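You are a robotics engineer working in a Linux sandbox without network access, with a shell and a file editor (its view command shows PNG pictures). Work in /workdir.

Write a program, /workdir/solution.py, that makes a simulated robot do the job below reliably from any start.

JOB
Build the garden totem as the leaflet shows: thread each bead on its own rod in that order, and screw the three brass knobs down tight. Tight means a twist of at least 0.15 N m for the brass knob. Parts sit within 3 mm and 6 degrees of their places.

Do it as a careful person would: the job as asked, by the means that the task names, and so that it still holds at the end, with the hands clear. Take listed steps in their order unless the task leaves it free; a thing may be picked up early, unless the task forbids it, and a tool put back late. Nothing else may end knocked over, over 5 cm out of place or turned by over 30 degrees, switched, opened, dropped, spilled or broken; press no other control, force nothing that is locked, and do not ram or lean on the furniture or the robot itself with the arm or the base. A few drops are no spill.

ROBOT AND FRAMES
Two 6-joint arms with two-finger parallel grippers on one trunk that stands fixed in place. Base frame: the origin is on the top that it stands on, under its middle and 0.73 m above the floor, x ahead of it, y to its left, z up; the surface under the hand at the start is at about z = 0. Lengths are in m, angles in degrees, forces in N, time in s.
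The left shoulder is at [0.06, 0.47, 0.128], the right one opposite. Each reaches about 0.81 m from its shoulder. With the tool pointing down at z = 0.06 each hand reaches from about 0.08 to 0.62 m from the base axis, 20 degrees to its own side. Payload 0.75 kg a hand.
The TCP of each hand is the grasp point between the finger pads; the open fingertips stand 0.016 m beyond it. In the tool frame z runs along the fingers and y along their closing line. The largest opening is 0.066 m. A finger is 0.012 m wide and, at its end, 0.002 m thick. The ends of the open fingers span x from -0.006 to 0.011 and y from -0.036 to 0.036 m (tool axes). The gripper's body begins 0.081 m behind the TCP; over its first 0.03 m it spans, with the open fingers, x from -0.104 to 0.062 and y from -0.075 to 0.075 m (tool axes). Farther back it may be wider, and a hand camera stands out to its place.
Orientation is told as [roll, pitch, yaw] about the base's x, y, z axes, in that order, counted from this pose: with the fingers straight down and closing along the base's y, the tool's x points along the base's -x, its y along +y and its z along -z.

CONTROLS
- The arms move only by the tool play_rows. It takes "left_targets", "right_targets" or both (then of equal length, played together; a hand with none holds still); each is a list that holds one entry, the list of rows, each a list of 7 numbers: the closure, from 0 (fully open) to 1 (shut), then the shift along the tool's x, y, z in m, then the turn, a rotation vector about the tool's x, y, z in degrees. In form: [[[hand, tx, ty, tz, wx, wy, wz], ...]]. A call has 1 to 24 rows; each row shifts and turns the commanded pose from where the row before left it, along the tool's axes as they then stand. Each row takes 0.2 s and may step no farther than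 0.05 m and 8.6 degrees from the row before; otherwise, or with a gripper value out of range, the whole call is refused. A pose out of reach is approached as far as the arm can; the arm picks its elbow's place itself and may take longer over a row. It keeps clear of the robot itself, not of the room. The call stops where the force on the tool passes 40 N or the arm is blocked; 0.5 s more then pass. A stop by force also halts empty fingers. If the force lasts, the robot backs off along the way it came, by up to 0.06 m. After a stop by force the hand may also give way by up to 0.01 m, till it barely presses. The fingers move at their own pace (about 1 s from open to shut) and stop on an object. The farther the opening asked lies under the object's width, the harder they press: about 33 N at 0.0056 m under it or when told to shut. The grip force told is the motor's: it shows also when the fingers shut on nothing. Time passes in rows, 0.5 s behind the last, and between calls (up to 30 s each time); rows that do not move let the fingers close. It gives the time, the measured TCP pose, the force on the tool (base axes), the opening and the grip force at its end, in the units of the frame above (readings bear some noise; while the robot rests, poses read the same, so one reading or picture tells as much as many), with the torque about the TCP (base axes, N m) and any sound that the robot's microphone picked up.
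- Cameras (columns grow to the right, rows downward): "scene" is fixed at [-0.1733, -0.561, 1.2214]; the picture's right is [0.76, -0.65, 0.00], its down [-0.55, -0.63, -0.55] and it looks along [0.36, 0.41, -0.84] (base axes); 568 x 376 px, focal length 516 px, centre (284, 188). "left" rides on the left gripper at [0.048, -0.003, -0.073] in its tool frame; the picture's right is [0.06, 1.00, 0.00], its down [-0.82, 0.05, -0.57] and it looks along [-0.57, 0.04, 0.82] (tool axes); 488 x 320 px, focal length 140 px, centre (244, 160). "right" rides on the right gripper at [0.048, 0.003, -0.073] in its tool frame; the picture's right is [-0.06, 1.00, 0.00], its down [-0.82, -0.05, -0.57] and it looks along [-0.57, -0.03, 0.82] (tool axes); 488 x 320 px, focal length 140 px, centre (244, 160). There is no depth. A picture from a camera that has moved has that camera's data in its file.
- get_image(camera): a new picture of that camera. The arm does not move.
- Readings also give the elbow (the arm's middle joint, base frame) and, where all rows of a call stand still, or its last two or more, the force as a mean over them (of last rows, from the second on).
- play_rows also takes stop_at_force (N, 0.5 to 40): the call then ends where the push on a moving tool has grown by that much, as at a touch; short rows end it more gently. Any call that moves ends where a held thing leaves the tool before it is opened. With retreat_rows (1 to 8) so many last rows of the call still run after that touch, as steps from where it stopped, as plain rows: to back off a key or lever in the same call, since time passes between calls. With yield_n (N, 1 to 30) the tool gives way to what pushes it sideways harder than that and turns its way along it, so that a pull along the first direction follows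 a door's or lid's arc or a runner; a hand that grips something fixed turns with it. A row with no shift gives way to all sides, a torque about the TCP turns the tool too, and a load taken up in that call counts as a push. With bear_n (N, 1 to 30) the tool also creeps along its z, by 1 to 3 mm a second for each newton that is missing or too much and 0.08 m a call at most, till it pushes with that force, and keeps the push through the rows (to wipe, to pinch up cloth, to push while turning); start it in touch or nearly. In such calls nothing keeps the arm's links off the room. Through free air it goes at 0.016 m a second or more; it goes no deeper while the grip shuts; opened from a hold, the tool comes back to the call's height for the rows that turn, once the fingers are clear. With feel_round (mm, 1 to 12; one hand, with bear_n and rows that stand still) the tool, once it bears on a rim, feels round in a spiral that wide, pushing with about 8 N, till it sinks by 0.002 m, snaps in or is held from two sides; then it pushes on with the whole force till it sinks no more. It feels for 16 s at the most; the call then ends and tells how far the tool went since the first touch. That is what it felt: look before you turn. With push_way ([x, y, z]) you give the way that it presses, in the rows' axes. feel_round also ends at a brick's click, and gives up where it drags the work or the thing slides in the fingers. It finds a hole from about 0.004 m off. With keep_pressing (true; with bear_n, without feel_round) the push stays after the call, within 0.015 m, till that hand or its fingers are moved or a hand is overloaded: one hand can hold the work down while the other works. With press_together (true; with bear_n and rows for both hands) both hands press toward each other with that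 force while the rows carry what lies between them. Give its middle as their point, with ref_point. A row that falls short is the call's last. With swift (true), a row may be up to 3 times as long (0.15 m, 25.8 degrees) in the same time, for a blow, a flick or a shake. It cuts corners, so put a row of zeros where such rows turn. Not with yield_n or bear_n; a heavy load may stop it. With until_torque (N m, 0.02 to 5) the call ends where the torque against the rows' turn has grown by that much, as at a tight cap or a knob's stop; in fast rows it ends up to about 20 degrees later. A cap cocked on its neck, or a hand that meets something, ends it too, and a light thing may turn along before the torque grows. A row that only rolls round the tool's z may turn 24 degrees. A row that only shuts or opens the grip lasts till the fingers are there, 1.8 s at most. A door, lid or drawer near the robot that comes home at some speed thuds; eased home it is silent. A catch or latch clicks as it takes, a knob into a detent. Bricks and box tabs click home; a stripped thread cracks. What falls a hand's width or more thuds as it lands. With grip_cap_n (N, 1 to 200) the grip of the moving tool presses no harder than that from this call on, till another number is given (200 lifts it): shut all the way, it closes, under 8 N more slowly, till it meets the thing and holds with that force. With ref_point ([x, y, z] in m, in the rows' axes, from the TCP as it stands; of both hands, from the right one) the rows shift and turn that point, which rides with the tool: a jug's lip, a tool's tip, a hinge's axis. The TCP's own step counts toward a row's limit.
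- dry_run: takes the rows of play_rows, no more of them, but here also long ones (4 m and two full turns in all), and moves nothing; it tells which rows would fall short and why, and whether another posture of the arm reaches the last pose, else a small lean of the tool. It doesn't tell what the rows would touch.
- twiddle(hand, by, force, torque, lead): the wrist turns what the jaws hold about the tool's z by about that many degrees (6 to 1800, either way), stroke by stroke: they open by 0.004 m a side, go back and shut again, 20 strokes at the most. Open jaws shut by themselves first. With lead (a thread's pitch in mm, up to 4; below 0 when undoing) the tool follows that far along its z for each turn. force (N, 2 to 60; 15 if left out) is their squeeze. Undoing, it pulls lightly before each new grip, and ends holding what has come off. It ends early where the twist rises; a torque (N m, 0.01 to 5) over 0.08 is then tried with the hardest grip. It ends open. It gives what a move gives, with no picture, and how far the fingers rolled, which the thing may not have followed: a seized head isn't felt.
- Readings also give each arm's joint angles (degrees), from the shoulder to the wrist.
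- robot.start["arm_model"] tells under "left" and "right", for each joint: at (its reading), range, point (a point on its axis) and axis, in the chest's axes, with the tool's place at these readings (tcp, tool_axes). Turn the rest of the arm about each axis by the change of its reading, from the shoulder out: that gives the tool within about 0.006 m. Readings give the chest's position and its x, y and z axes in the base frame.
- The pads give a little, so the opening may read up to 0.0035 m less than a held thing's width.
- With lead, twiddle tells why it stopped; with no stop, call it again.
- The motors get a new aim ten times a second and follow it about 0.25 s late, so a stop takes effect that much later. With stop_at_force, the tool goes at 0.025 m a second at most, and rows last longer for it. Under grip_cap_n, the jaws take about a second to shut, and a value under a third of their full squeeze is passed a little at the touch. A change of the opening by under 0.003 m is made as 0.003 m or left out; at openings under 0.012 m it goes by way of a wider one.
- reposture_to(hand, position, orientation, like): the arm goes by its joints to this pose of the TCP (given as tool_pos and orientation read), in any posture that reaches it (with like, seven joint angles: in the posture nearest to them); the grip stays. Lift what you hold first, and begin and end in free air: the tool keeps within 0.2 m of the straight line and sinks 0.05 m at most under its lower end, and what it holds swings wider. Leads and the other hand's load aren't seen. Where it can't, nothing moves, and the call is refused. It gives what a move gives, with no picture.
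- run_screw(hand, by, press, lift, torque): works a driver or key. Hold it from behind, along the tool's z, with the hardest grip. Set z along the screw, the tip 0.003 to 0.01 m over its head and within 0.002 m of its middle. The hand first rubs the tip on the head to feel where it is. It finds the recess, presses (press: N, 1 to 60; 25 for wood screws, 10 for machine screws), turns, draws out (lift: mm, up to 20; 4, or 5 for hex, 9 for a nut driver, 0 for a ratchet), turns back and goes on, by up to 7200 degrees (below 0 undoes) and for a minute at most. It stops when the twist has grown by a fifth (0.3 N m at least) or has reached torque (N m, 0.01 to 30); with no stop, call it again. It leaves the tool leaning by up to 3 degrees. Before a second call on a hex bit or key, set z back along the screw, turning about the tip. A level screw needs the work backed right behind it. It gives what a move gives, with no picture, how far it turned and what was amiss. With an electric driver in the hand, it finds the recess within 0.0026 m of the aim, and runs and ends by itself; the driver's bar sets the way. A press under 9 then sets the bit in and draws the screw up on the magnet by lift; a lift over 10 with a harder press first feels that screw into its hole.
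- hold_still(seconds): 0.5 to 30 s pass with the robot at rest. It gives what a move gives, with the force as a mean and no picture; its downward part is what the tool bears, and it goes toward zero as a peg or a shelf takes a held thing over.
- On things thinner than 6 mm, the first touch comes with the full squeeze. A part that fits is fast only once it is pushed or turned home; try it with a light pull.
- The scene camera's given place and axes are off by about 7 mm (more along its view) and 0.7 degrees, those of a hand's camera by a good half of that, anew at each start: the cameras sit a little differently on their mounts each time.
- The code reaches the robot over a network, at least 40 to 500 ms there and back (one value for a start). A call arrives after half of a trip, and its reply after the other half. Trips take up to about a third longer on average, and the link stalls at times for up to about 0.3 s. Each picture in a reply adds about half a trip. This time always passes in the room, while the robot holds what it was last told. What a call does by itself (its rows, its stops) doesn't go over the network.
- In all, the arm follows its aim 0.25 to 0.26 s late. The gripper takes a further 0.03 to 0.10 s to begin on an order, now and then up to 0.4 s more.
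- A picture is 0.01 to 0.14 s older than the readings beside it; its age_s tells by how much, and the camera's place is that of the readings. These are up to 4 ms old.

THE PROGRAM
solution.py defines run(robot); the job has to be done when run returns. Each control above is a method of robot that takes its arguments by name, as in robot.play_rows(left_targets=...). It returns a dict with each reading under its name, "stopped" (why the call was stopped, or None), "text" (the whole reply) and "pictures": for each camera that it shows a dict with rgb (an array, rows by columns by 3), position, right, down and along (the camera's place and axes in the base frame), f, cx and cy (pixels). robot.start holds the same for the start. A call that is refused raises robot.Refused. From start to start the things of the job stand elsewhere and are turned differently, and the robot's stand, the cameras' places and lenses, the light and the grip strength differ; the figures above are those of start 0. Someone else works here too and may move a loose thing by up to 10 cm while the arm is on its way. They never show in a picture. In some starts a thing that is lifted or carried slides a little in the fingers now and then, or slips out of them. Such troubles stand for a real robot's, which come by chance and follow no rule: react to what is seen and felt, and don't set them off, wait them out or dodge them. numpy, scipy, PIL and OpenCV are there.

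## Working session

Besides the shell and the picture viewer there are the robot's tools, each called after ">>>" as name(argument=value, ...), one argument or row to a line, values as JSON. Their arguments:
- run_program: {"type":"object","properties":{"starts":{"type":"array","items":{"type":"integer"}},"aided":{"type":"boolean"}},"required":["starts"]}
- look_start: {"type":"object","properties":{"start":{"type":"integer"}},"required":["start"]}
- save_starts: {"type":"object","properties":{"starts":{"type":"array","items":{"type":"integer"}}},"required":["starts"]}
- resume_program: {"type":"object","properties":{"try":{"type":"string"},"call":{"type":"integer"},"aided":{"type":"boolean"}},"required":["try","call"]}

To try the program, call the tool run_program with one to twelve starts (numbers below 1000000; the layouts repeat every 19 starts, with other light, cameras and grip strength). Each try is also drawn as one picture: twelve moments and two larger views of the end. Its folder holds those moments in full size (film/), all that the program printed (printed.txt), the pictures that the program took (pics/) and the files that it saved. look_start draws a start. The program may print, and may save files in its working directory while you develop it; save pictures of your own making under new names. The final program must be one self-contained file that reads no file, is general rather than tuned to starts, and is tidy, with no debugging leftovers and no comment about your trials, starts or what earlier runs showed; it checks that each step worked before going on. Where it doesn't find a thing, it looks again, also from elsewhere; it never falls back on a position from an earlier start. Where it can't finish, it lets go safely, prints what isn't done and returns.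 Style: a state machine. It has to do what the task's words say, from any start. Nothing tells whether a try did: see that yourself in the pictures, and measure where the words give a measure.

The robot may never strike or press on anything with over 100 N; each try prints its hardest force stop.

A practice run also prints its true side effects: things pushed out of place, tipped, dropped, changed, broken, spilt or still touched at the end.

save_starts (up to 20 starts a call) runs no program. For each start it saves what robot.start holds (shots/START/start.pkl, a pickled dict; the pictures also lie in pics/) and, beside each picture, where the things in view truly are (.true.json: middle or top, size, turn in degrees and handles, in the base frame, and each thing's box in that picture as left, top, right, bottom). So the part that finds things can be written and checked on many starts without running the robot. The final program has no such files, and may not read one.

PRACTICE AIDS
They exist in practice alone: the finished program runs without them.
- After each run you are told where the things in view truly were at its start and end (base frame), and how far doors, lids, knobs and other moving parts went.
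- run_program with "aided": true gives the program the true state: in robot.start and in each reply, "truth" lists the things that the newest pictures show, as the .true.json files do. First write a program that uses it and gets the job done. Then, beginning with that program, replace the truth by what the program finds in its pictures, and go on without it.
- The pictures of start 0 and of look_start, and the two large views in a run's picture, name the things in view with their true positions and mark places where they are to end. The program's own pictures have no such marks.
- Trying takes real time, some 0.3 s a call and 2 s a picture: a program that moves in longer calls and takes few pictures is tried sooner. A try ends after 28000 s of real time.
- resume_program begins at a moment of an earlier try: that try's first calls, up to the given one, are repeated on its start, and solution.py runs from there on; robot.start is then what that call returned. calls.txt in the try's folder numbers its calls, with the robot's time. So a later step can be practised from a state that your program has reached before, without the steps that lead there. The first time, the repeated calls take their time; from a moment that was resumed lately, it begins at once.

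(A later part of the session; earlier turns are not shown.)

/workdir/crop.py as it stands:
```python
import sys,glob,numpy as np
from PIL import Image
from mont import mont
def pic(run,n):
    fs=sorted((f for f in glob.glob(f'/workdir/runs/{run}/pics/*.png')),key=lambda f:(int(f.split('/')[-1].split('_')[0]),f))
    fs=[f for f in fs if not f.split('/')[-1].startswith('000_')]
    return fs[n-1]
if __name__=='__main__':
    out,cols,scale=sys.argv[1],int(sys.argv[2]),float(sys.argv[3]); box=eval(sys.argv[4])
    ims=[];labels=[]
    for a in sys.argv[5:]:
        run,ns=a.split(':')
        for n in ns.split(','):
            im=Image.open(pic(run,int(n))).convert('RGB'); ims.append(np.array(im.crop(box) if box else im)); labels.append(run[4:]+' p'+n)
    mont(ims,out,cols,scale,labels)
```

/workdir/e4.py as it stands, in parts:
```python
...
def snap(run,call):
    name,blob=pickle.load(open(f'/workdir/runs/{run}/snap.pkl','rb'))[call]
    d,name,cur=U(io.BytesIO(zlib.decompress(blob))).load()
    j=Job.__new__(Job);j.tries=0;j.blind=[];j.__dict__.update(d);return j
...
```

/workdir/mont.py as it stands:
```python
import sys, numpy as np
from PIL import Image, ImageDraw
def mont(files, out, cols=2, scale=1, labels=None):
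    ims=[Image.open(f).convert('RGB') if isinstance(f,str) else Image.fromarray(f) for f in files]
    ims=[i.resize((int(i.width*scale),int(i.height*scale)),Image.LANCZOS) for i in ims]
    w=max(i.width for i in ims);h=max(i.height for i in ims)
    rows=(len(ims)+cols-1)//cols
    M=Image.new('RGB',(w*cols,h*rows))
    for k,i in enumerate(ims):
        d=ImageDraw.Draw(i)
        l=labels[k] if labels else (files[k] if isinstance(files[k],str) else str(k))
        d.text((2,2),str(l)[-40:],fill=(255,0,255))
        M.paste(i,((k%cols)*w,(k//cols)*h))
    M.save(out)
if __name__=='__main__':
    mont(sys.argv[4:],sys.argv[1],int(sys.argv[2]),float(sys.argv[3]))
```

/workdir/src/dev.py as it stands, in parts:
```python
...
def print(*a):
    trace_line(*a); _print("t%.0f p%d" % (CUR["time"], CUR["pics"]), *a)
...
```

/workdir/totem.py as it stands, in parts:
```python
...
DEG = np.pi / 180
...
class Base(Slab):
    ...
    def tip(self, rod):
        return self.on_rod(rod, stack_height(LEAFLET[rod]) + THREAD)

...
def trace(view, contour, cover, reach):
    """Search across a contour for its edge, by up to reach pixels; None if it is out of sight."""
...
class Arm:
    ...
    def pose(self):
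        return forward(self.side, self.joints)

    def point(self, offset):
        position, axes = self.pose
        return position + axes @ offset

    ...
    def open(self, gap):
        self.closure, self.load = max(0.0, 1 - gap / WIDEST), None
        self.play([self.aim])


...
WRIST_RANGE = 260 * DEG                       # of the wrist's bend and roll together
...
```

View /workdir/m1.png

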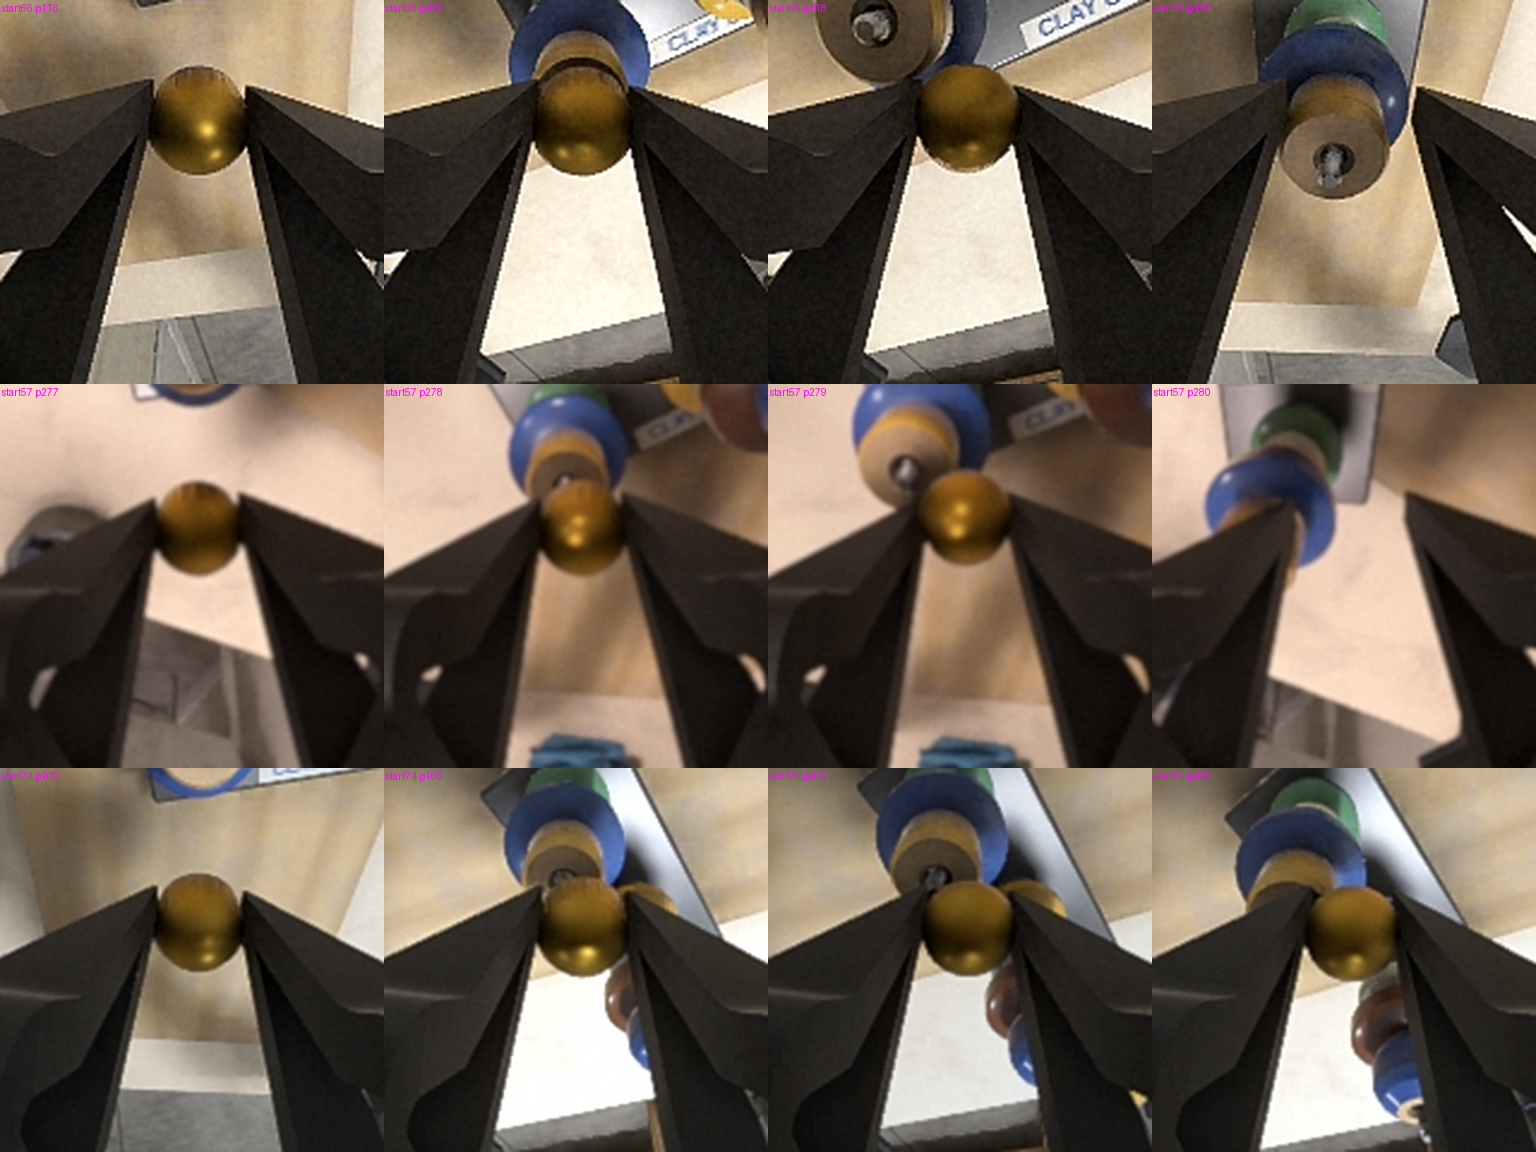

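```bash
cd /workdir && show(){ awk -v a="$2" -v n="$3" '$0~a{p=1} p&&n-->0{print}' runs/$1/trace.txt | sed 's/^ */ /; s/  */ /g' | cut -c1-130; }; grep -n "^inspect t9[0-9][0-9]\|^grasp t9[0-9][0-9]" runs/051_start73/trace.txt | tail -2; show 051_start73 "^grasp t9[12][0-9]" 42; echo; show 051_start74 "^grasp t10[01][0-9]" 34; grep -n "HOVER =\|THREAD\b.*=\|^THREAD\|ROD_" src/p1_geometry.py src/p5_plan.py src/p2_vision.py | head; sed -n 28,46p src/p1_geometry.py; sed -n 64,76p src/p1_geometry.py
```

```text
424:grasp t924 c430 p92 cpu48 rod 0 brass knob #1
428:inspect t937 c437 p92 cpu48 rod 0 brass knob #1
 grasp t924 c430 p92 cpu48 rod 0 brass knob #1
 move [-0.9 -0.5 0.6]
 centre [-1.1 0.4 -1.7]
 move [ 1.4 2.2 -1.5]
 inspect t937 c437 p92 cpu48 rod 0 brass knob #1
 fit_load 0.63 [0.1 0.2 8.3] tilt 0 (was [0.4 0. 7.3] 0) gap 24.3
 best_plan left cost 0.4 lean 0 slant 0 rod True at [310.5 91.3 173.8] gap 34
 aim t937 c438 p93 cpu48 rod 0 brass knob #1
 fit_load 0.74 [-0.2 0.3 8.7] tilt 0 (was [0.1 0.2 8.3] 0) gap 24.3
 follow_base True 0.35 [ 1.1 -0.7 1. ] [-0.1 0.1 1.3]
 follow_rod True 0.39 [-0.2 -0.3 -0. ] tip [309.9 90. 163.2]
 best_plan left cost 0.4 lean 0 slant 0 rod True at [309.9 90.1 174.2] gap 34
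 thread t946 c441 p94 cpu49 rod 0 brass knob #1
 move [-0.8 -0.6 -0.2]
 centre [ 0.4 -0.1 5.2]
 move [-0.1 1.1 5.4]
 catch_thread t957 c447 p94 cpu49 rod 0 brass knob #1
 move [-0.2 0. 0.6]
 fit_load 0.58 [-0.7 0.4 9.6] tilt 0 (was [-0.2 0.3 8.7] 0) gap 24.0
 gap_below 19.0
 probe t968 c451 p95 cpu49 rod 0 brass knob #1
 move [ 1.5 -0.1 0.2]
 centre [ 0.4 -0.3 5.5]
 move [-0.3 -1.8 7.4]
 catch_thread t975 c455 p95 cpu49 rod 0 brass knob #1
 move [-1.6 -0.8 0.4]
 fit_load 0.63 [-1.3 0.8 8.9] tilt 0 (was [-0.2 0.3 8.7] 0) gap 24.0
 gap_below 14.5
 probe t986 c459 p96 cpu50 rod 0 brass knob #1
 move [-1. -0.1 -0.4]
 centre [-0. 0.2 5.9]
 move [0.5 0.7 5.8]
 catch_thread t994 c464 p96 cpu50 rod 0 brass knob #1
 move [-0.3 0.1 -0.9]
 fit_load 0.62 [-1.8 0.8 7.2] tilt 0 (was [-0.2 0.3 8.7] 0) gap 24.0
 gap_below 13.5
 probe t1005 c468 p97 cpu50 rod 0 brass knob #1
 move [-0.3 -0.1 -0.6]
 centre [-0.3 -0.1 5.4]
 move [0.5 0.2 4.6]
 catch_thread t1010 c470 p97 cpu50 rod 0 brass knob #1
 move [ 0.1 -0.5 0.2]

 grasp t1009 c473 p105 cpu50 rod 0 brass knob #1
 move [ 1.9 -0.4 4. ]
 centre [-0.7 0.1 -0.1]
 move [-0.2 0.8 0.7]
 inspect t1023 c480 p105 cpu50 rod 0 brass knob #1
 fit_load 0.74 [-0.9 -0.1 8.5] tilt 0 (was [-0.2 -0. 8.7] 0) gap 24.3
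 best_plan left cost 0.3 lean 1 slant 0 rod True at [357.3 103.9 173.5] gap 34
 aim t1023 c481 p106 cpu50 rod 0 brass knob #1
 fit_load 0.79 [-1.2 -0. 8.8] tilt 0 (was [-0.9 -0.1 8.5] 0) gap 24.3
 follow_base True 0.49 [-0.8 -0.6 0.3] [ 0.4 -1.2 0.3]
 follow_rod True 0.39 [ 0.6 -0.2 -0. ] tip [356.6 103. 164.3]
 best_plan left cost 0.3 lean 1 slant 0 rod True at [356.3 102.9 175.3] gap 34
 thread t1029 c483 p107 cpu50 rod 0 brass knob #1
 move [1.3 0.3 0.2]
 centre [0.4 0.7 3.7]
 move [-0.4 -3.2 6.3]
 catch_thread t1042 c491 p107 cpu50 rod 0 brass knob #1
 move [ 0.9 0. -1.4]
 fit_load 0.69 [-0.6 0.1 5.8] tilt 0 (was [-1.2 -0. 8.8] 0) gap 24.0
 gap_below 19.4
 probe t1053 c495 p108 cpu51 rod 0 brass knob #1
 move [-0.4 -0.4 0.1]
 centre [-0.4 -0.4 6.1]
 move [-0.3 -3.6 7. ]
 catch_thread t1058 c497 p108 cpu51 rod 0 brass knob #1
 move [ 4.9 4.8 -5.7]
 fit_load 0.77 [3.1 0.1 3. ] tilt 44 (was [-1.2 -0. 8.8] 0) gap 23.7
 gap_below 15.0
 probe t1069 c501 p109 cpu51 rod 0 brass knob #1
 move [ 1.1 0.2 -0.7]
 centre [ 1.2 -0.3 5.4]
 move [-0.9 -1.5 3.1]
 catch_thread t1079 c507 p109 cpu51 rod 0 brass knob #1
 move [ 6.5 5. -0.3]
src/p1_geometry.py:36:ROD_PLACES = (0.08, 0.0, -0.08)               # along the base's y
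src/p1_geometry.py:37:ROD_RADIUS = 0.0028
src/p1_geometry.py:38:THREAD = 0.010                                # a rod's length above its last bead
src/p5_plan.py:10:HOVER = 0.006                                 # a part's height over a rod before it goes on
src/p5_plan.py:93:        balls = [(*point, ROD_RADIUS) for rod in RODS
src/p5_plan.py:94:                 for point in np.linspace(self.base.top(rod), self.tips[rod] - ROD_RADIUS * UP, 14)]
src/p5_plan.py:250:            falls, allowed = np.array([THREAD]), true and side == self.screwing_side(rod)
src/p2_vision.py:266:        return self.world(np.array([0, ROD_PLACES[rod], height]))
src/p2_vision.py:296:        return self.world(feet * np.sign(ROD_PLACES[rod]))
src/p2_vision.py:322:        ends = np.r_[circle(ROD_RADIUS, 0, 12), circle(ROD_RADIUS, -self.length, 12)]
)
RODS = range(len(LEAFLET))
KNOB = "brass knob"
BEADS = [kind for stack in LEAFLET for kind in stack]

BOARD_SIZE = np.array([0.28, 0.76, 0.012])
BASE_SIZE = np.array([0.0886, 0.2288, 0.0295])    # the label lies along the base's -x edge
SHEET_SIZE, SHEET_LEAN = np.array([0.297, 0.42, 0]), 30 * DEG
ROD_PLACES = (0.08, 0.0, -0.08)               # along the base's y
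ROD_RADIUS = 0.0028
THREAD = 0.010                                # a rod's length above its last bead
TRAVEL, PITCH = 0.0065, 0.001                 # how far a knob screws down in all, and in a turn


def circle(radius, height, count=32):
    angle = np.arange(count) * 2 * np.pi / count
    return np.stack([radius * np.cos(angle), radius * np.sin(angle), np.full(count, height)], 1)



SHAPES = {
    "disc": Shape([(26, 3.8), (12.1, 8.5)], (3.45, 6.5)),
    "round": Shape([(17.3, 5), (9.2, 14)], (3.45, 12)),
    "tapered": Shape([(21.5, 3.1), (9.1, 11.4)], (3.45, 9.4)),
    "barrel": Shape([(15, 5), (13.6, 13)], (3.45, 11)),
    "knob": Shape([(2, 11), (5.5, 10.1), (9, 7.9), (11.4, 5.2), (12.5, 2.5), (12.4, -11)],
                  (4.2, -11), symmetric=False),
}


def shape_of(kind):
    return SHAPES[kind.split()[1]]
```

```bash
cd /workdir && python crop.py m1.png 5 2.0 "(164,80,324,240)" 051_start73:93,94,95,96,97 051_start67:219,220,221 051_start70:143,144  051_start71:142,143,144 051_start75:161,162; sed -n 170,335p src/p2_vision.py
```

```text
        return self.position + points @ self.axes.T

    def local(self, points):
        return (points - self.position) @ self.axes


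class Part(Body):
    """A bead or a knob."""

    def __init__(self, kind, position, axis=UP, spread=np.zeros(6)):
        super().__init__(position, swing(UP, axis), spread)
        self.kind, self.colour, self.shape = kind, kind.split()[0], shape_of(kind)

    @property
    def axis(self):
        return self.axes[:, 2]

    @property
    def mouth(self):
        """The middle of its lower face, where the rod enters."""
        return self.position - self.shape.half * self.axis

    @property
    def tilt(self):
        tilt = angle_between(self.axis, UP)
        return min(tilt, np.pi - tilt) if self.shape.symmetric else tilt

    def contours(self, view):
        level, shape = 1.0 if self.held else self.position[2], self.shape
        trust = 0.35 if self.colour == "white" or "barrel" in self.kind or self.held else 0.0
        found = [Contour(self.world(shape.points), level, self.colour, None, trust, solid=True)]
        eye = self.local(view.position)
        end = [1, np.sign(eye[2]) if shape.symmetric else 1]
        radius, height = shape.face * end
        facing = np.sign(height) * unit(eye - height * UP)[2]
        if shape.symmetric and facing > (0.15 if self.held else 0.35):
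            face = self.world(circle(radius, height))
            found.append(Contour(face, level, None, self.colour, trust))
        elif facing > 0.1 and np.hypot(*eye[:2]) > 2 * radius:
            near_half = circle(radius, height)[9:24] @ turn(2, np.arctan2(-eye[1], -eye[0])).T
            found.append(Contour(self.world(near_half), level, trust=0.5, closed=False))
        if facing > (0.5 if shape.symmetric else 0.2):
            found.append(Contour(self.world(circle(*shape.hole * end)), level,
                                 "dark" if shape.symmetric else "shade"))
        return found


def box_points(size):
    """Points along the edges of a box's top and bottom, counted from the middle of its top."""
    run = np.linspace(-0.5, 0.5, 12)
    ring = [(u, v) for w in run for u, v in ((w, 0.5), (w, -0.5), (0.5, w), (-0.5, w))]
    return np.array([(u, v, drop) for u, v in ring for drop in (0, -1)]) * size


class Slab(Body):
    """A flat box of the size SIZE, placed by the middle of its top."""
    SIZE = None

    def inside(self, points):
        """How far inside its edge these points lie, seen from above."""
        x, y, _ = np.moveaxis(abs(self.local(points)), -1, 0)
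        return np.minimum(self.SIZE[0] / 2 - x, self.SIZE[1] / 2 - y)

    def distance(self, points):
        return np.maximum(-self.inside(points), points[..., 2] - self.position[2])

    def ground(self, points):
        return np.where(self.inside(points) > 0, self.position[2], 0.0)


class Board(Slab):
    SIZE, POINTS = BOARD_SIZE, box_points(BOARD_SIZE)

    def contours(self, view):
        return [Contour(self.world(self.POINTS), 0.0, "wood")]


class Leaflet(Body):
    """The sheet on its stand: x runs up it from the middle of its foot, z points off its face."""
    PANEL = box_points([0.072, 0.174, 0]) + [0.042, -0.106, 0]
    SHEET = box_points(SHEET_SIZE) + [SHEET_SIZE[0] / 2, 0, 0]

    def contours(self, view):
        return [Contour(self.world(self.PANEL), 0.0, "dark"),
                Contour(self.world(self.SHEET), 0.0, trust=0.3)]


class Base(Slab):
    """The totem's base with its rods; stacks holds the kinds that each rod bears."""
    SIZE, POINTS = BASE_SIZE, box_points(BASE_SIZE)

    def __init__(self, position, axes, stacks):
        super().__init__(position, axes, [0.05, 0.05, 0.001, 0.4 * DEG, 0.4 * DEG, 0.1])
        self.stacks = [list(stack) for stack in stacks]

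    def on_rod(self, rod, height):
        return self.world(np.array([0, ROD_PLACES[rod], height]))

    def tip(self, rod):
        return self.on_rod(rod, stack_height(LEAFLET[rod]) + THREAD)

    def top(self, rod):
        return self.on_rod(rod, stack_height(self.stacks[rod]))

    def threaded(self, rod):
        """The parts on a rod, each where it sits when it is home."""
        stack = self.stacks[rod]
        return [Part(kind, self.on_rod(rod, stack_height(stack[:k]) + shape_of(kind).half))
                for k, kind in enumerate(stack)]

    @property
    def parts(self):
        return [part for rod in RODS for part in self.threaded(rod)]

    def levelled(self):
        """A copy that stands level on the board."""
        return Base(np.r_[self.position[:2], BOARD_SIZE[2] + BASE_SIZE[2]],
                    self.level.T @ self.axes, self.stacks)

    @property
    def level(self):
        """The small rotation that takes the vertical to the rods' direction."""
        return swing(UP, self.axes[:, 2])

    def far_feet(self, rod):
        feet = np.array([[0.035, -0.1, 0], [-0.035, -0.1, 0]])
        return self.world(feet * np.sign(ROD_PLACES[rod]))

    def dragged(self, rod, pull):
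        """The base as it stands after an end rod was carried along; it follows like a trailer."""
        moved = self.levelled()
        for step in [pull / 5] * 5:
            hitch = moved.on_rod(rod, 0)
            lever = hitch - moved.far_feet(rod).mean(0)
            moved.axes = turn(2, np.cross(lever, step)[2] / (lever @ lever)) @ moved.axes
            moved.position = moved.position + hitch + step - moved.on_rod(rod, 0)
        return moved

    def contours(self, view):
        top = Contour(self.world(self.POINTS[::2]), self.position[2], "slate", "wood", solid=True)
        rods = [Rod(self, rod) for rod in RODS if KNOB not in self.stacks[rod]]
        return [top] + [contour for body in rods + self.parts for contour in body.contours(view)]


class Rod(Body):
    """The bare end of a rod, placed by its tip."""

    def __init__(self, base, rod, spread=np.zeros(6)):
        super().__init__(base.tip(rod), base.axes, spread)
        self.length = np.linalg.norm(base.tip(rod) - base.top(rod))

    def contours(self, view):
        ends = np.r_[circle(ROD_RADIUS, 0, 12), circle(ROD_RADIUS, -self.length, 12)]
        return [Contour(self.world(ends), self.position[2], trust=0.5, solid=True)]


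class Fingers(Body):
    """The open fingers: they ride with the camera, so they show how it is mounted."""
    held = True

    def contours(self, view):
        return [Contour(view.finger(FINGER_EDGES, sign)[::-sign], 0.0, "dark", closed=False)
                for sign in (1, -1)]


@dataclass
```

View /workdir/m1.png

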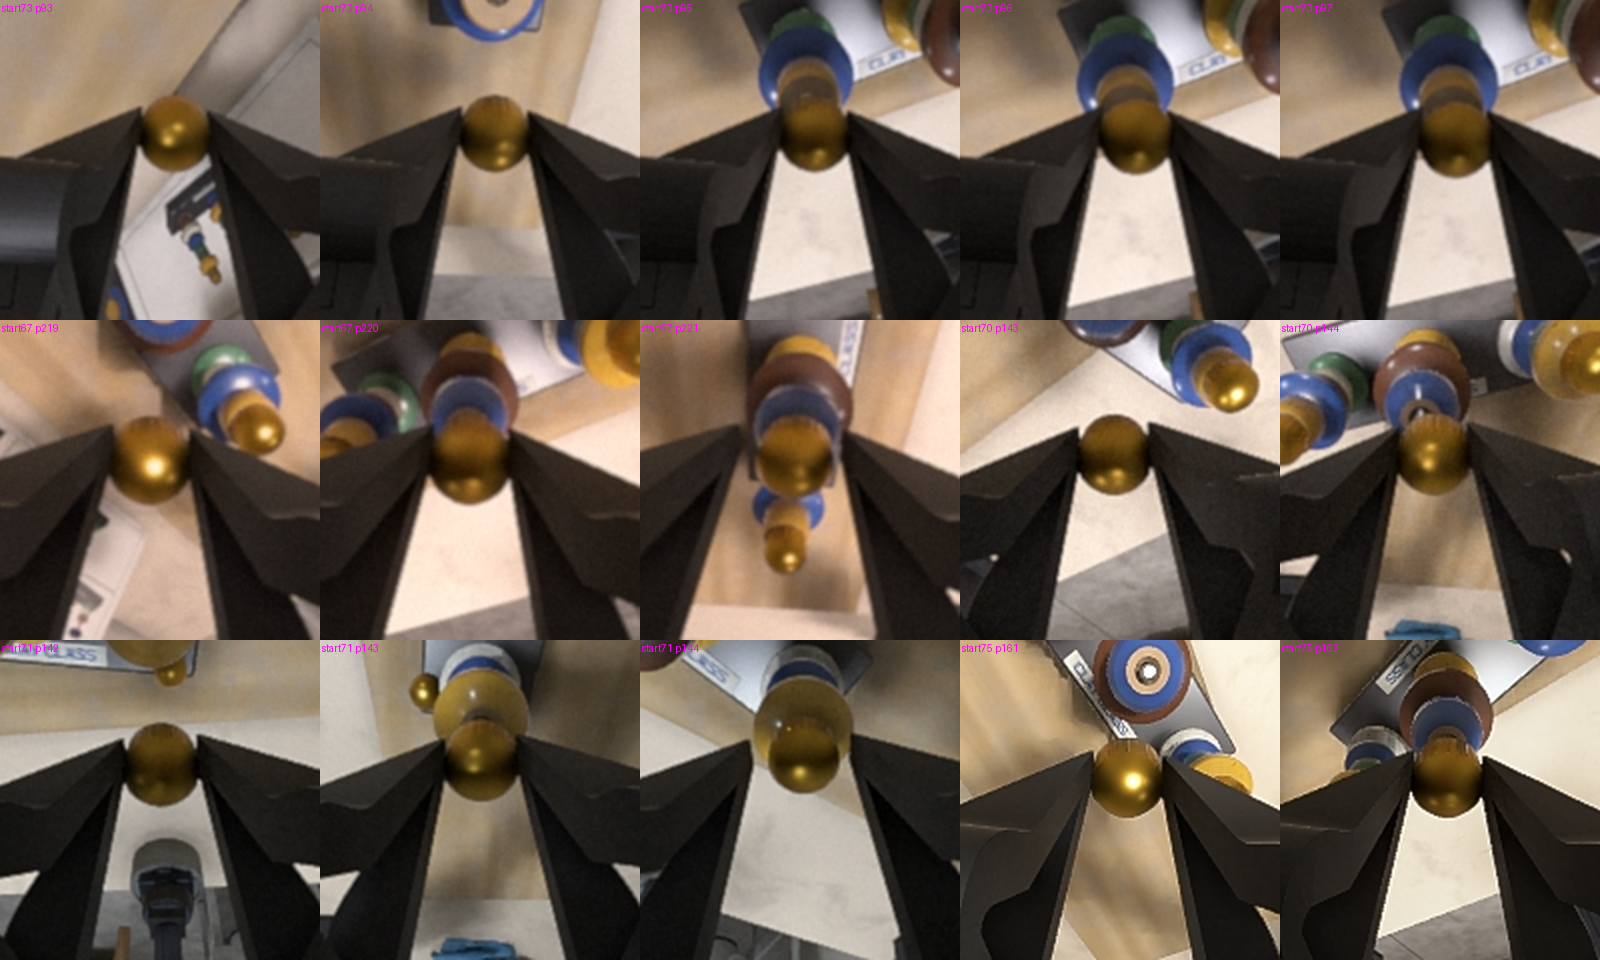

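```bash
cd /workdir && cat e4.py | head -20; cat > t9.py <<'EOF'
import re,glob,sys,pickle,zlib,types
import totem
from totem import *
sys.modules.setdefault('solution',totem)
class U(pickle.Unpickler):
    def find_class(s,m,n):
        return getattr(totem,n) if hasattr(totem,n) and m.split('.')[0] not in('numpy','collections','builtins','types','scipy') else super().find_class(m,n)
import io
def load(blob): return U(io.BytesIO(zlib.decompress(blob))).load()[0]
if __name__=='__main__':
  for r in sorted(glob.glob('runs/051*')+glob.glob('runs/04[67]*')+glob.glob('runs/036_start40')+glob.glob('runs/037_start64')):
    S=pickle.load(open(r+'/snap.pkl','rb'));L=open(r+'/trace.txt').read().split('\n');last=None;k=0
    for i,l in enumerate(L):
        if re.match(r'[a-z_]+ t\d',l):
            w=l.split()
            if w[0]=='catch_thread':
                k=k+1 if last=='probe' else 0
                if k<3:
                    d=load(S[int(w[2][1:])][1]);a=d['arm'];b=d['scene'].base;rod=d['rod']
                    nx=next(x.split()[0] for x in L[i+1:] if re.match(r'[a-z_]+ t\d',x))
                    m=(a.point(a.load.mouth)-b.tip(rod))*1000;ax=a.pose[1]
                    kax=ax@a.load.axis
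                    lim=min(150*DEG,WRIST_RANGE-4*DEG-a.reading[4])
                    print(r[9:],w[1],'r%d'%rod,a.side[0],k,'m %.1f %.1f %.1f'%tuple(m),'knob %.1f %.1f'%tuple(kax[:2]/DEG),'base %.1f %.1f'%tuple(b.axes[:2,2]/DEG),'z %.1f'%(a.load.position[2]*1000),'stroke %.0f'%((lim-a.reading[5])/DEG),L[i+1].split('[')[-1].split()[-1].strip(']') or L[i+1].split()[-2],nx[:3])
            last=w[0]
EOF
python t9.py
```

```text
from rp import *
import zlib,types
np.set_printoptions(precision=1,suppress=True)
sys.modules['solution']=sys.modules['snapshots']=T
class U(pickle.Unpickler):
    def find_class(s,m,n):
        return getattr(T,n) if hasattr(T,n) and isinstance(getattr(T,n),type) and not m.startswith(('numpy','collections','types')) else super().find_class(m,n)
import io
def snap(run,call):
    name,blob=pickle.load(open(f'/workdir/runs/{run}/snap.pkl','rb'))[call]
    d,name,cur=U(io.BytesIO(zlib.decompress(blob))).load()
    j=Job.__new__(Job);j.tries=0;j.blind=[];j.__dict__.update(d);return j
if __name__=='__main__':
    j=snap('031_start45',150)
    P=j.planner;a=j.arm
    print(a.side,a.joints/DEG,a.pose[0]*1000,a.gap,P.room(a.side,a.joints[None],a.gap)*1000,P.strain(a.side,a.joints))
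    plan=j.best_plan(lambda p:p.grasp(j.part,j.rod,j.shunned));g=plan.joints(plan.point+plan.way_out)
    print(g/DEG,P.room(a.side,g[None],a.gap)*1000)
    try: print(np.array(P.route(a,g))/DEG)
    except Interrupted as e: print(e)
start40 t1153 r0 l 0 m -0.6 0.4 -5.5 knob -0.6 0.2 base -0.5 -0.1 z 8.4 stroke 285 -11.8 reg
start40 t1398 r2 r 0 m -1.0 1.0 -6.0 knob -0.6 -0.0 base -0.8 0.2 z 8.4 stroke 291 -11.2 reg
start40 t1647 r1 r 0 m -0.8 0.6 -3.8 knob -1.3 -0.7 base -1.0 0.0 z 6.6 stroke 298 -12.2 reg
start64 t1047 r0 l 0 m -0.2 -0.2 -6.6 knob 0.0 -0.3 base 0.2 -0.3 z 8.1 stroke 280 -12. reg
start64 t1319 r2 r 0 m 0.7 1.5 -4.2 knob 0.2 -0.2 base 0.2 0.3 z 6.3 stroke 287 -5.2 reg
start64 t1721 r1 l 0 m -0.1 1.1 -5.0 knob 0.5 0.4 base 0.8 0.2 z 10.0 stroke 290 -11.7 reg
start61 t1388 r0 r 0 m 0.8 0.8 -5.3 knob -0.3 -0.1 base -0.2 -0.0 z 5.1 stroke 292 -6.2 reg
start61 t1627 r2 l 0 m -0.3 0.4 -1.9 knob -0.3 0.4 base 0.5 -0.4 z 4.5 stroke 282 -11.5 reg
start61 t1955 r1 r 0 m 0.7 -1.0 -4.2 knob -0.3 -0.7 base 0.1 0.2 z 8.6 stroke 296 -11.7 reg
start62 t1136 r0 l 0 m 1.2 1.2 -6.9 knob -1.0 0.1 base -0.2 0.0 z 15.0 stroke 284 -13.3 reg
start62 t1422 r2 l 0 m 1.4 0.4 -6.3 knob -1.0 0.9 base -0.6 0.2 z 8.6 stroke 285 -5.6 reg
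start62 t1728 r1 l 0 m 1.4 0.3 -6.6 knob -1.4 0.8 base -0.7 0.2 z 8.9 stroke 292 -12. reg
start57 t1735 r0 r 0 m 2.3 -1.2 -3.4 knob -0.9 -1.1 base 0.1 -0.2 z 10.8 stroke 289 -3. pro
start57 t1782 r0 r 1 m 5.5 2.0 -13.1 knob 0.4 -0.9 base 0.1 -0.2 z 10.8 stroke 289 -2.7 reg
start57 t1905 r0 r 0 m 0.3 0.6 -2.5 knob -0.4 -1.5 base -0.1 -0.2 z 10.3 stroke 286 1.5 pro
start57 t1927 r0 r 1 m -1.2 3.1 -6.9 knob 0.4 -1.8 base -0.1 -0.2 z 10.3 stroke 287 -5.8 pro
start57 t1943 r0 r 2 m -0.1 4.9 -9.6 knob -0.5 -0.9 base -0.1 -0.2 z 10.3 stroke 286 0.3 pro
start57 t2279 r0 l 0 m 0.3 -0.8 -5.3 knob -1.5 0.9 base -0.8 -0.2 z 5.6 stroke 287 -9.7 reg
start57 t2661 r1 l 0 m 0.2 -1.2 -4.8 knob -1.3 1.2 base -0.8 0.2 z 6.7 stroke 292 -11.9 reg
start63 t1240 r0 r 0 m 0.9 0.8 -5.1 knob -0.0 -0.2 base -0.1 -0.5 z 8.2 stroke 285 -11.6 reg
start63 t1498 r2 l 0 m -0.1 -0.4 -6.5 knob -0.0 0.4 base -0.2 -0.1 z 7.0 stroke 289 -7.4 reg
start63 t1845 r1 l 0 m -0.1 0.4 -4.6 knob -0.2 -0.0 base 0.1 -0.5 z 6.7 stroke 290 -11.8 reg
start66 t1123 r0 l 0 m -1.1 0.6 -5.3 knob -0.6 0.1 base -0.3 -0.1 z 6.0 stroke 283 -8.9 pro
start66 t1143 r0 l 1 m -2.1 -4.9 -11.9 knob -0.7 0.7 base -0.3 -0.1 z 6.0 stroke 283 -3.2 reg
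start66 t1286 r0 l 0 m -1.6 0.2 -4.8 knob -0.1 -0.3 base 0.0 -0.2 z 5.1 stroke 297 -5.7 reg
start66 t1644 r2 r 0 m 0.2 0.4 -2.0 knob -0.8 -0.9 base -0.2 -0.1 z 7.7 stroke 286 -2.1 pro
start66 t1677 r2 r 1 m -2.7 1.2 -5.9 knob -0.5 -0.8 base -0.2 -0.1 z 7.7 stroke 286 -11.8 reg
start67 t1448 r0 l 0 m -1.5 0.6 -6.3 knob 0.2 0.2 base 0.3 -0.2 z 8.3 stroke 295 -6.3 reg
start67 t1936 r2 r 0 m -2.0 1.1 -4.4 knob 0.0 -0.6 base 0.3 0.1 z 5.5 stroke 288 -11.8 reg
start67 t2174 r1 l 0 m -0.2 0.1 -3.8 knob -1.2 0.4 base -0.1 -0.2 z 8.0 stroke 283 -1. pro
start67 t2223 r1 l 1 m -1.1 1.2 -6.4 knob -1.7 2.3 base -0.1 -0.2 z 8.0 stroke 284 -11.7 reg
start68 t1328 r0 r 0 m 1.5 0.4 -6.4 knob 0.3 -0.7 base 0.3 -0.0 z 7.8 stroke 285 -11.8 reg
start68 t1742 r2 l 0 m 2.0 -0.1 -5.5 knob -0.5 0.4 base 0.3 0.0 z 5.4 stroke 284 -7.2 reg
start68 t1961 r1 l 0 m 2.2 2.0 -5.5 knob 0.4 0.8 base 0.6 0.1 z 8.7 stroke 292 -11.3 reg
start69 t1154 r0 l 0 m 1.1 -1.4 -7.0 knob -0.3 1.0 base 0.2 0.0 z 5.9 stroke 291 -7.1 reg
start69 t1413 r2 r 0 m 0.1 -1.9 -4.4 knob 0.5 0.1 base 0.5 0.1 z 7.3 stroke 280 -11.9 reg
start69 t1785 r1 l 0 m 0.1 -0.8 -4.8 knob -0.2 0.8 base 0.4 0.1 z 6.4 stroke 281 -12.1 reg
start70 t996 r0 r 0 m -1.8 -1.0 -7.3 knob -0.6 -0.1 base -0.6 -0.1 z 7.7 stroke 282 -6.7 reg
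start70 t1258 r2 l 0 m -1.4 -0.6 -5.8 knob -1.1 0.9 base -1.0 0.0 z 6.1 stroke 286 -11.5 reg
start70 t1518 r1 r 0 m 0.9 -0.0 -2.3 knob -1.8 -0.8 base -1.0 0.1 z 7.8 stroke 287 1.3 pro
start70 t1584 r1 r 1 m -3.2 0.4 -6.2 knob -1.5 -0.6 base -1.0 0.1 z 7.8 stroke 287 -11.7 reg
start71 t1252 r0 l 0 m -0.9 0.3 -4.5 knob -0.1 0.3 base 0.1 -0.2 z 7.2 stroke 290 -7.4 reg
start71 t1686 r2 r 0 m -0.0 0.2 -2.4 knob -0.5 -1.3 base -0.0 -0.1 z 9.0 stroke 281 -0.9 pro
start71 t1746 r2 r 1 m -1.7 2.3 -3.1 knob -1.3 -0.4 base -0.0 -0.1 z 9.0 stroke 280 -11.8 reg
start71 t2120 r1 l 0 m -0.8 0.6 -4.8 knob 0.1 0.3 base -0.1 0.0 z 5.4 stroke 281 -12.1 reg
start72 t1277 r0 r 0 m -0.6 2.6 -6.6 knob -0.5 -0.8 base -0.3 -0.1 z 7.1 stroke 288 -11.8 reg
start72 t1548 r2 r 0 m -1.3 0.4 -2.6 knob -0.8 -0.4 base -0.8 0.4 z 5.8 stroke 300 -11.5 reg
start72 t1816 r1 r 0 m -2.3 0.8 -6.6 knob -0.4 -0.2 base -0.7 0.0 z 7.5 stroke 293 -11.7 reg
start73 t957 r0 l 0 m -0.1 1.1 -4.6 knob -0.2 0.5 base -0.1 0.1 z 8.7 stroke 282 0.6 pro
start73 t975 r0 l 1 m -0.3 -1.8 -9.1 knob -0.5 1.0 base -0.1 0.1 z 8.7 stroke 282 0.4 pro
start73 t994 r0 l 2 m 0.9 -0.2 -10.8 knob -0.7 -0.3 base -0.1 0.1 z 8.7 stroke 282 -0.9 pro
start73 t1370 r0 l 0 m 0.5 2.4 -7.3 knob 0.2 -0.2 base 0.2 -0.1 z 8.9 stroke 281 -8.1 reg
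start73 t1618 r2 r 0 m 0.1 1.2 -4.8 knob -0.2 -1.1 base 0.3 -0.3 z 9.8 stroke 291 -4.5 reg
start73 t1932 r1 l 0 m -0.1 0.4 -4.0 knob -0.7 1.2 base -0.1 0.0 z 7.4 stroke 286 -11.9 reg
start74 t1042 r0 l 0 m -0.4 -3.2 -3.7 knob -1.1 0.1 base -1.2 -0.4 z 8.8 stroke 296 -1.4 pro
start74 t1058 r0 l 1 m -0.7 -8.0 -8.8 knob -1.8 0.3 base -1.2 -0.4 z 8.8 stroke 296 -5.7 pro
start74 t1079 r0 l 2 m -0.9 -8.5 -12.7 knob -1.0 0.4 base -1.2 -0.4 z 8.8 stroke 296 -0.3 pro
start74 t1367 r0 l 0 m 1.3 0.4 -5.8 knob -1.2 -0.1 base -1.2 0.1 z 7.7 stroke 295 -11.1 reg
start74 t1601 r2 l 0 m 1.1 1.0 -5.1 knob -1.5 0.1 base -1.2 -0.2 z 9.5 stroke 300 -7.4 reg
start74 t1843 r1 l 0 m 1.1 0.8 -5.0 knob -1.5 0.4 base -1.0 0.1 z 6.6 stroke 289 -11.4 reg
start75 t1297 r0 r 0 m -1.4 2.6 -5.6 knob -0.4 -1.0 base 0.1 -0.2 z 7.5 stroke 286 -11.9 reg
start75 t1669 r2 l 0 m -0.0 0.2 -6.1 knob 0.3 -0.6 base -0.3 -0.2 z 5.2 stroke 290 -5. reg
start75 t2160 r1 l 0 m -0.1 1.1 -3.7 knob -0.8 -0.1 base 0.1 -0.6 z 10.1 stroke 292 2.1 pro
start75 t2182 r1 l 1 m -0.9 1.4 -6.0 knob -0.0 0.2 base 0.1 -0.6 z 10.1 stroke 292 -11.8 reg
```

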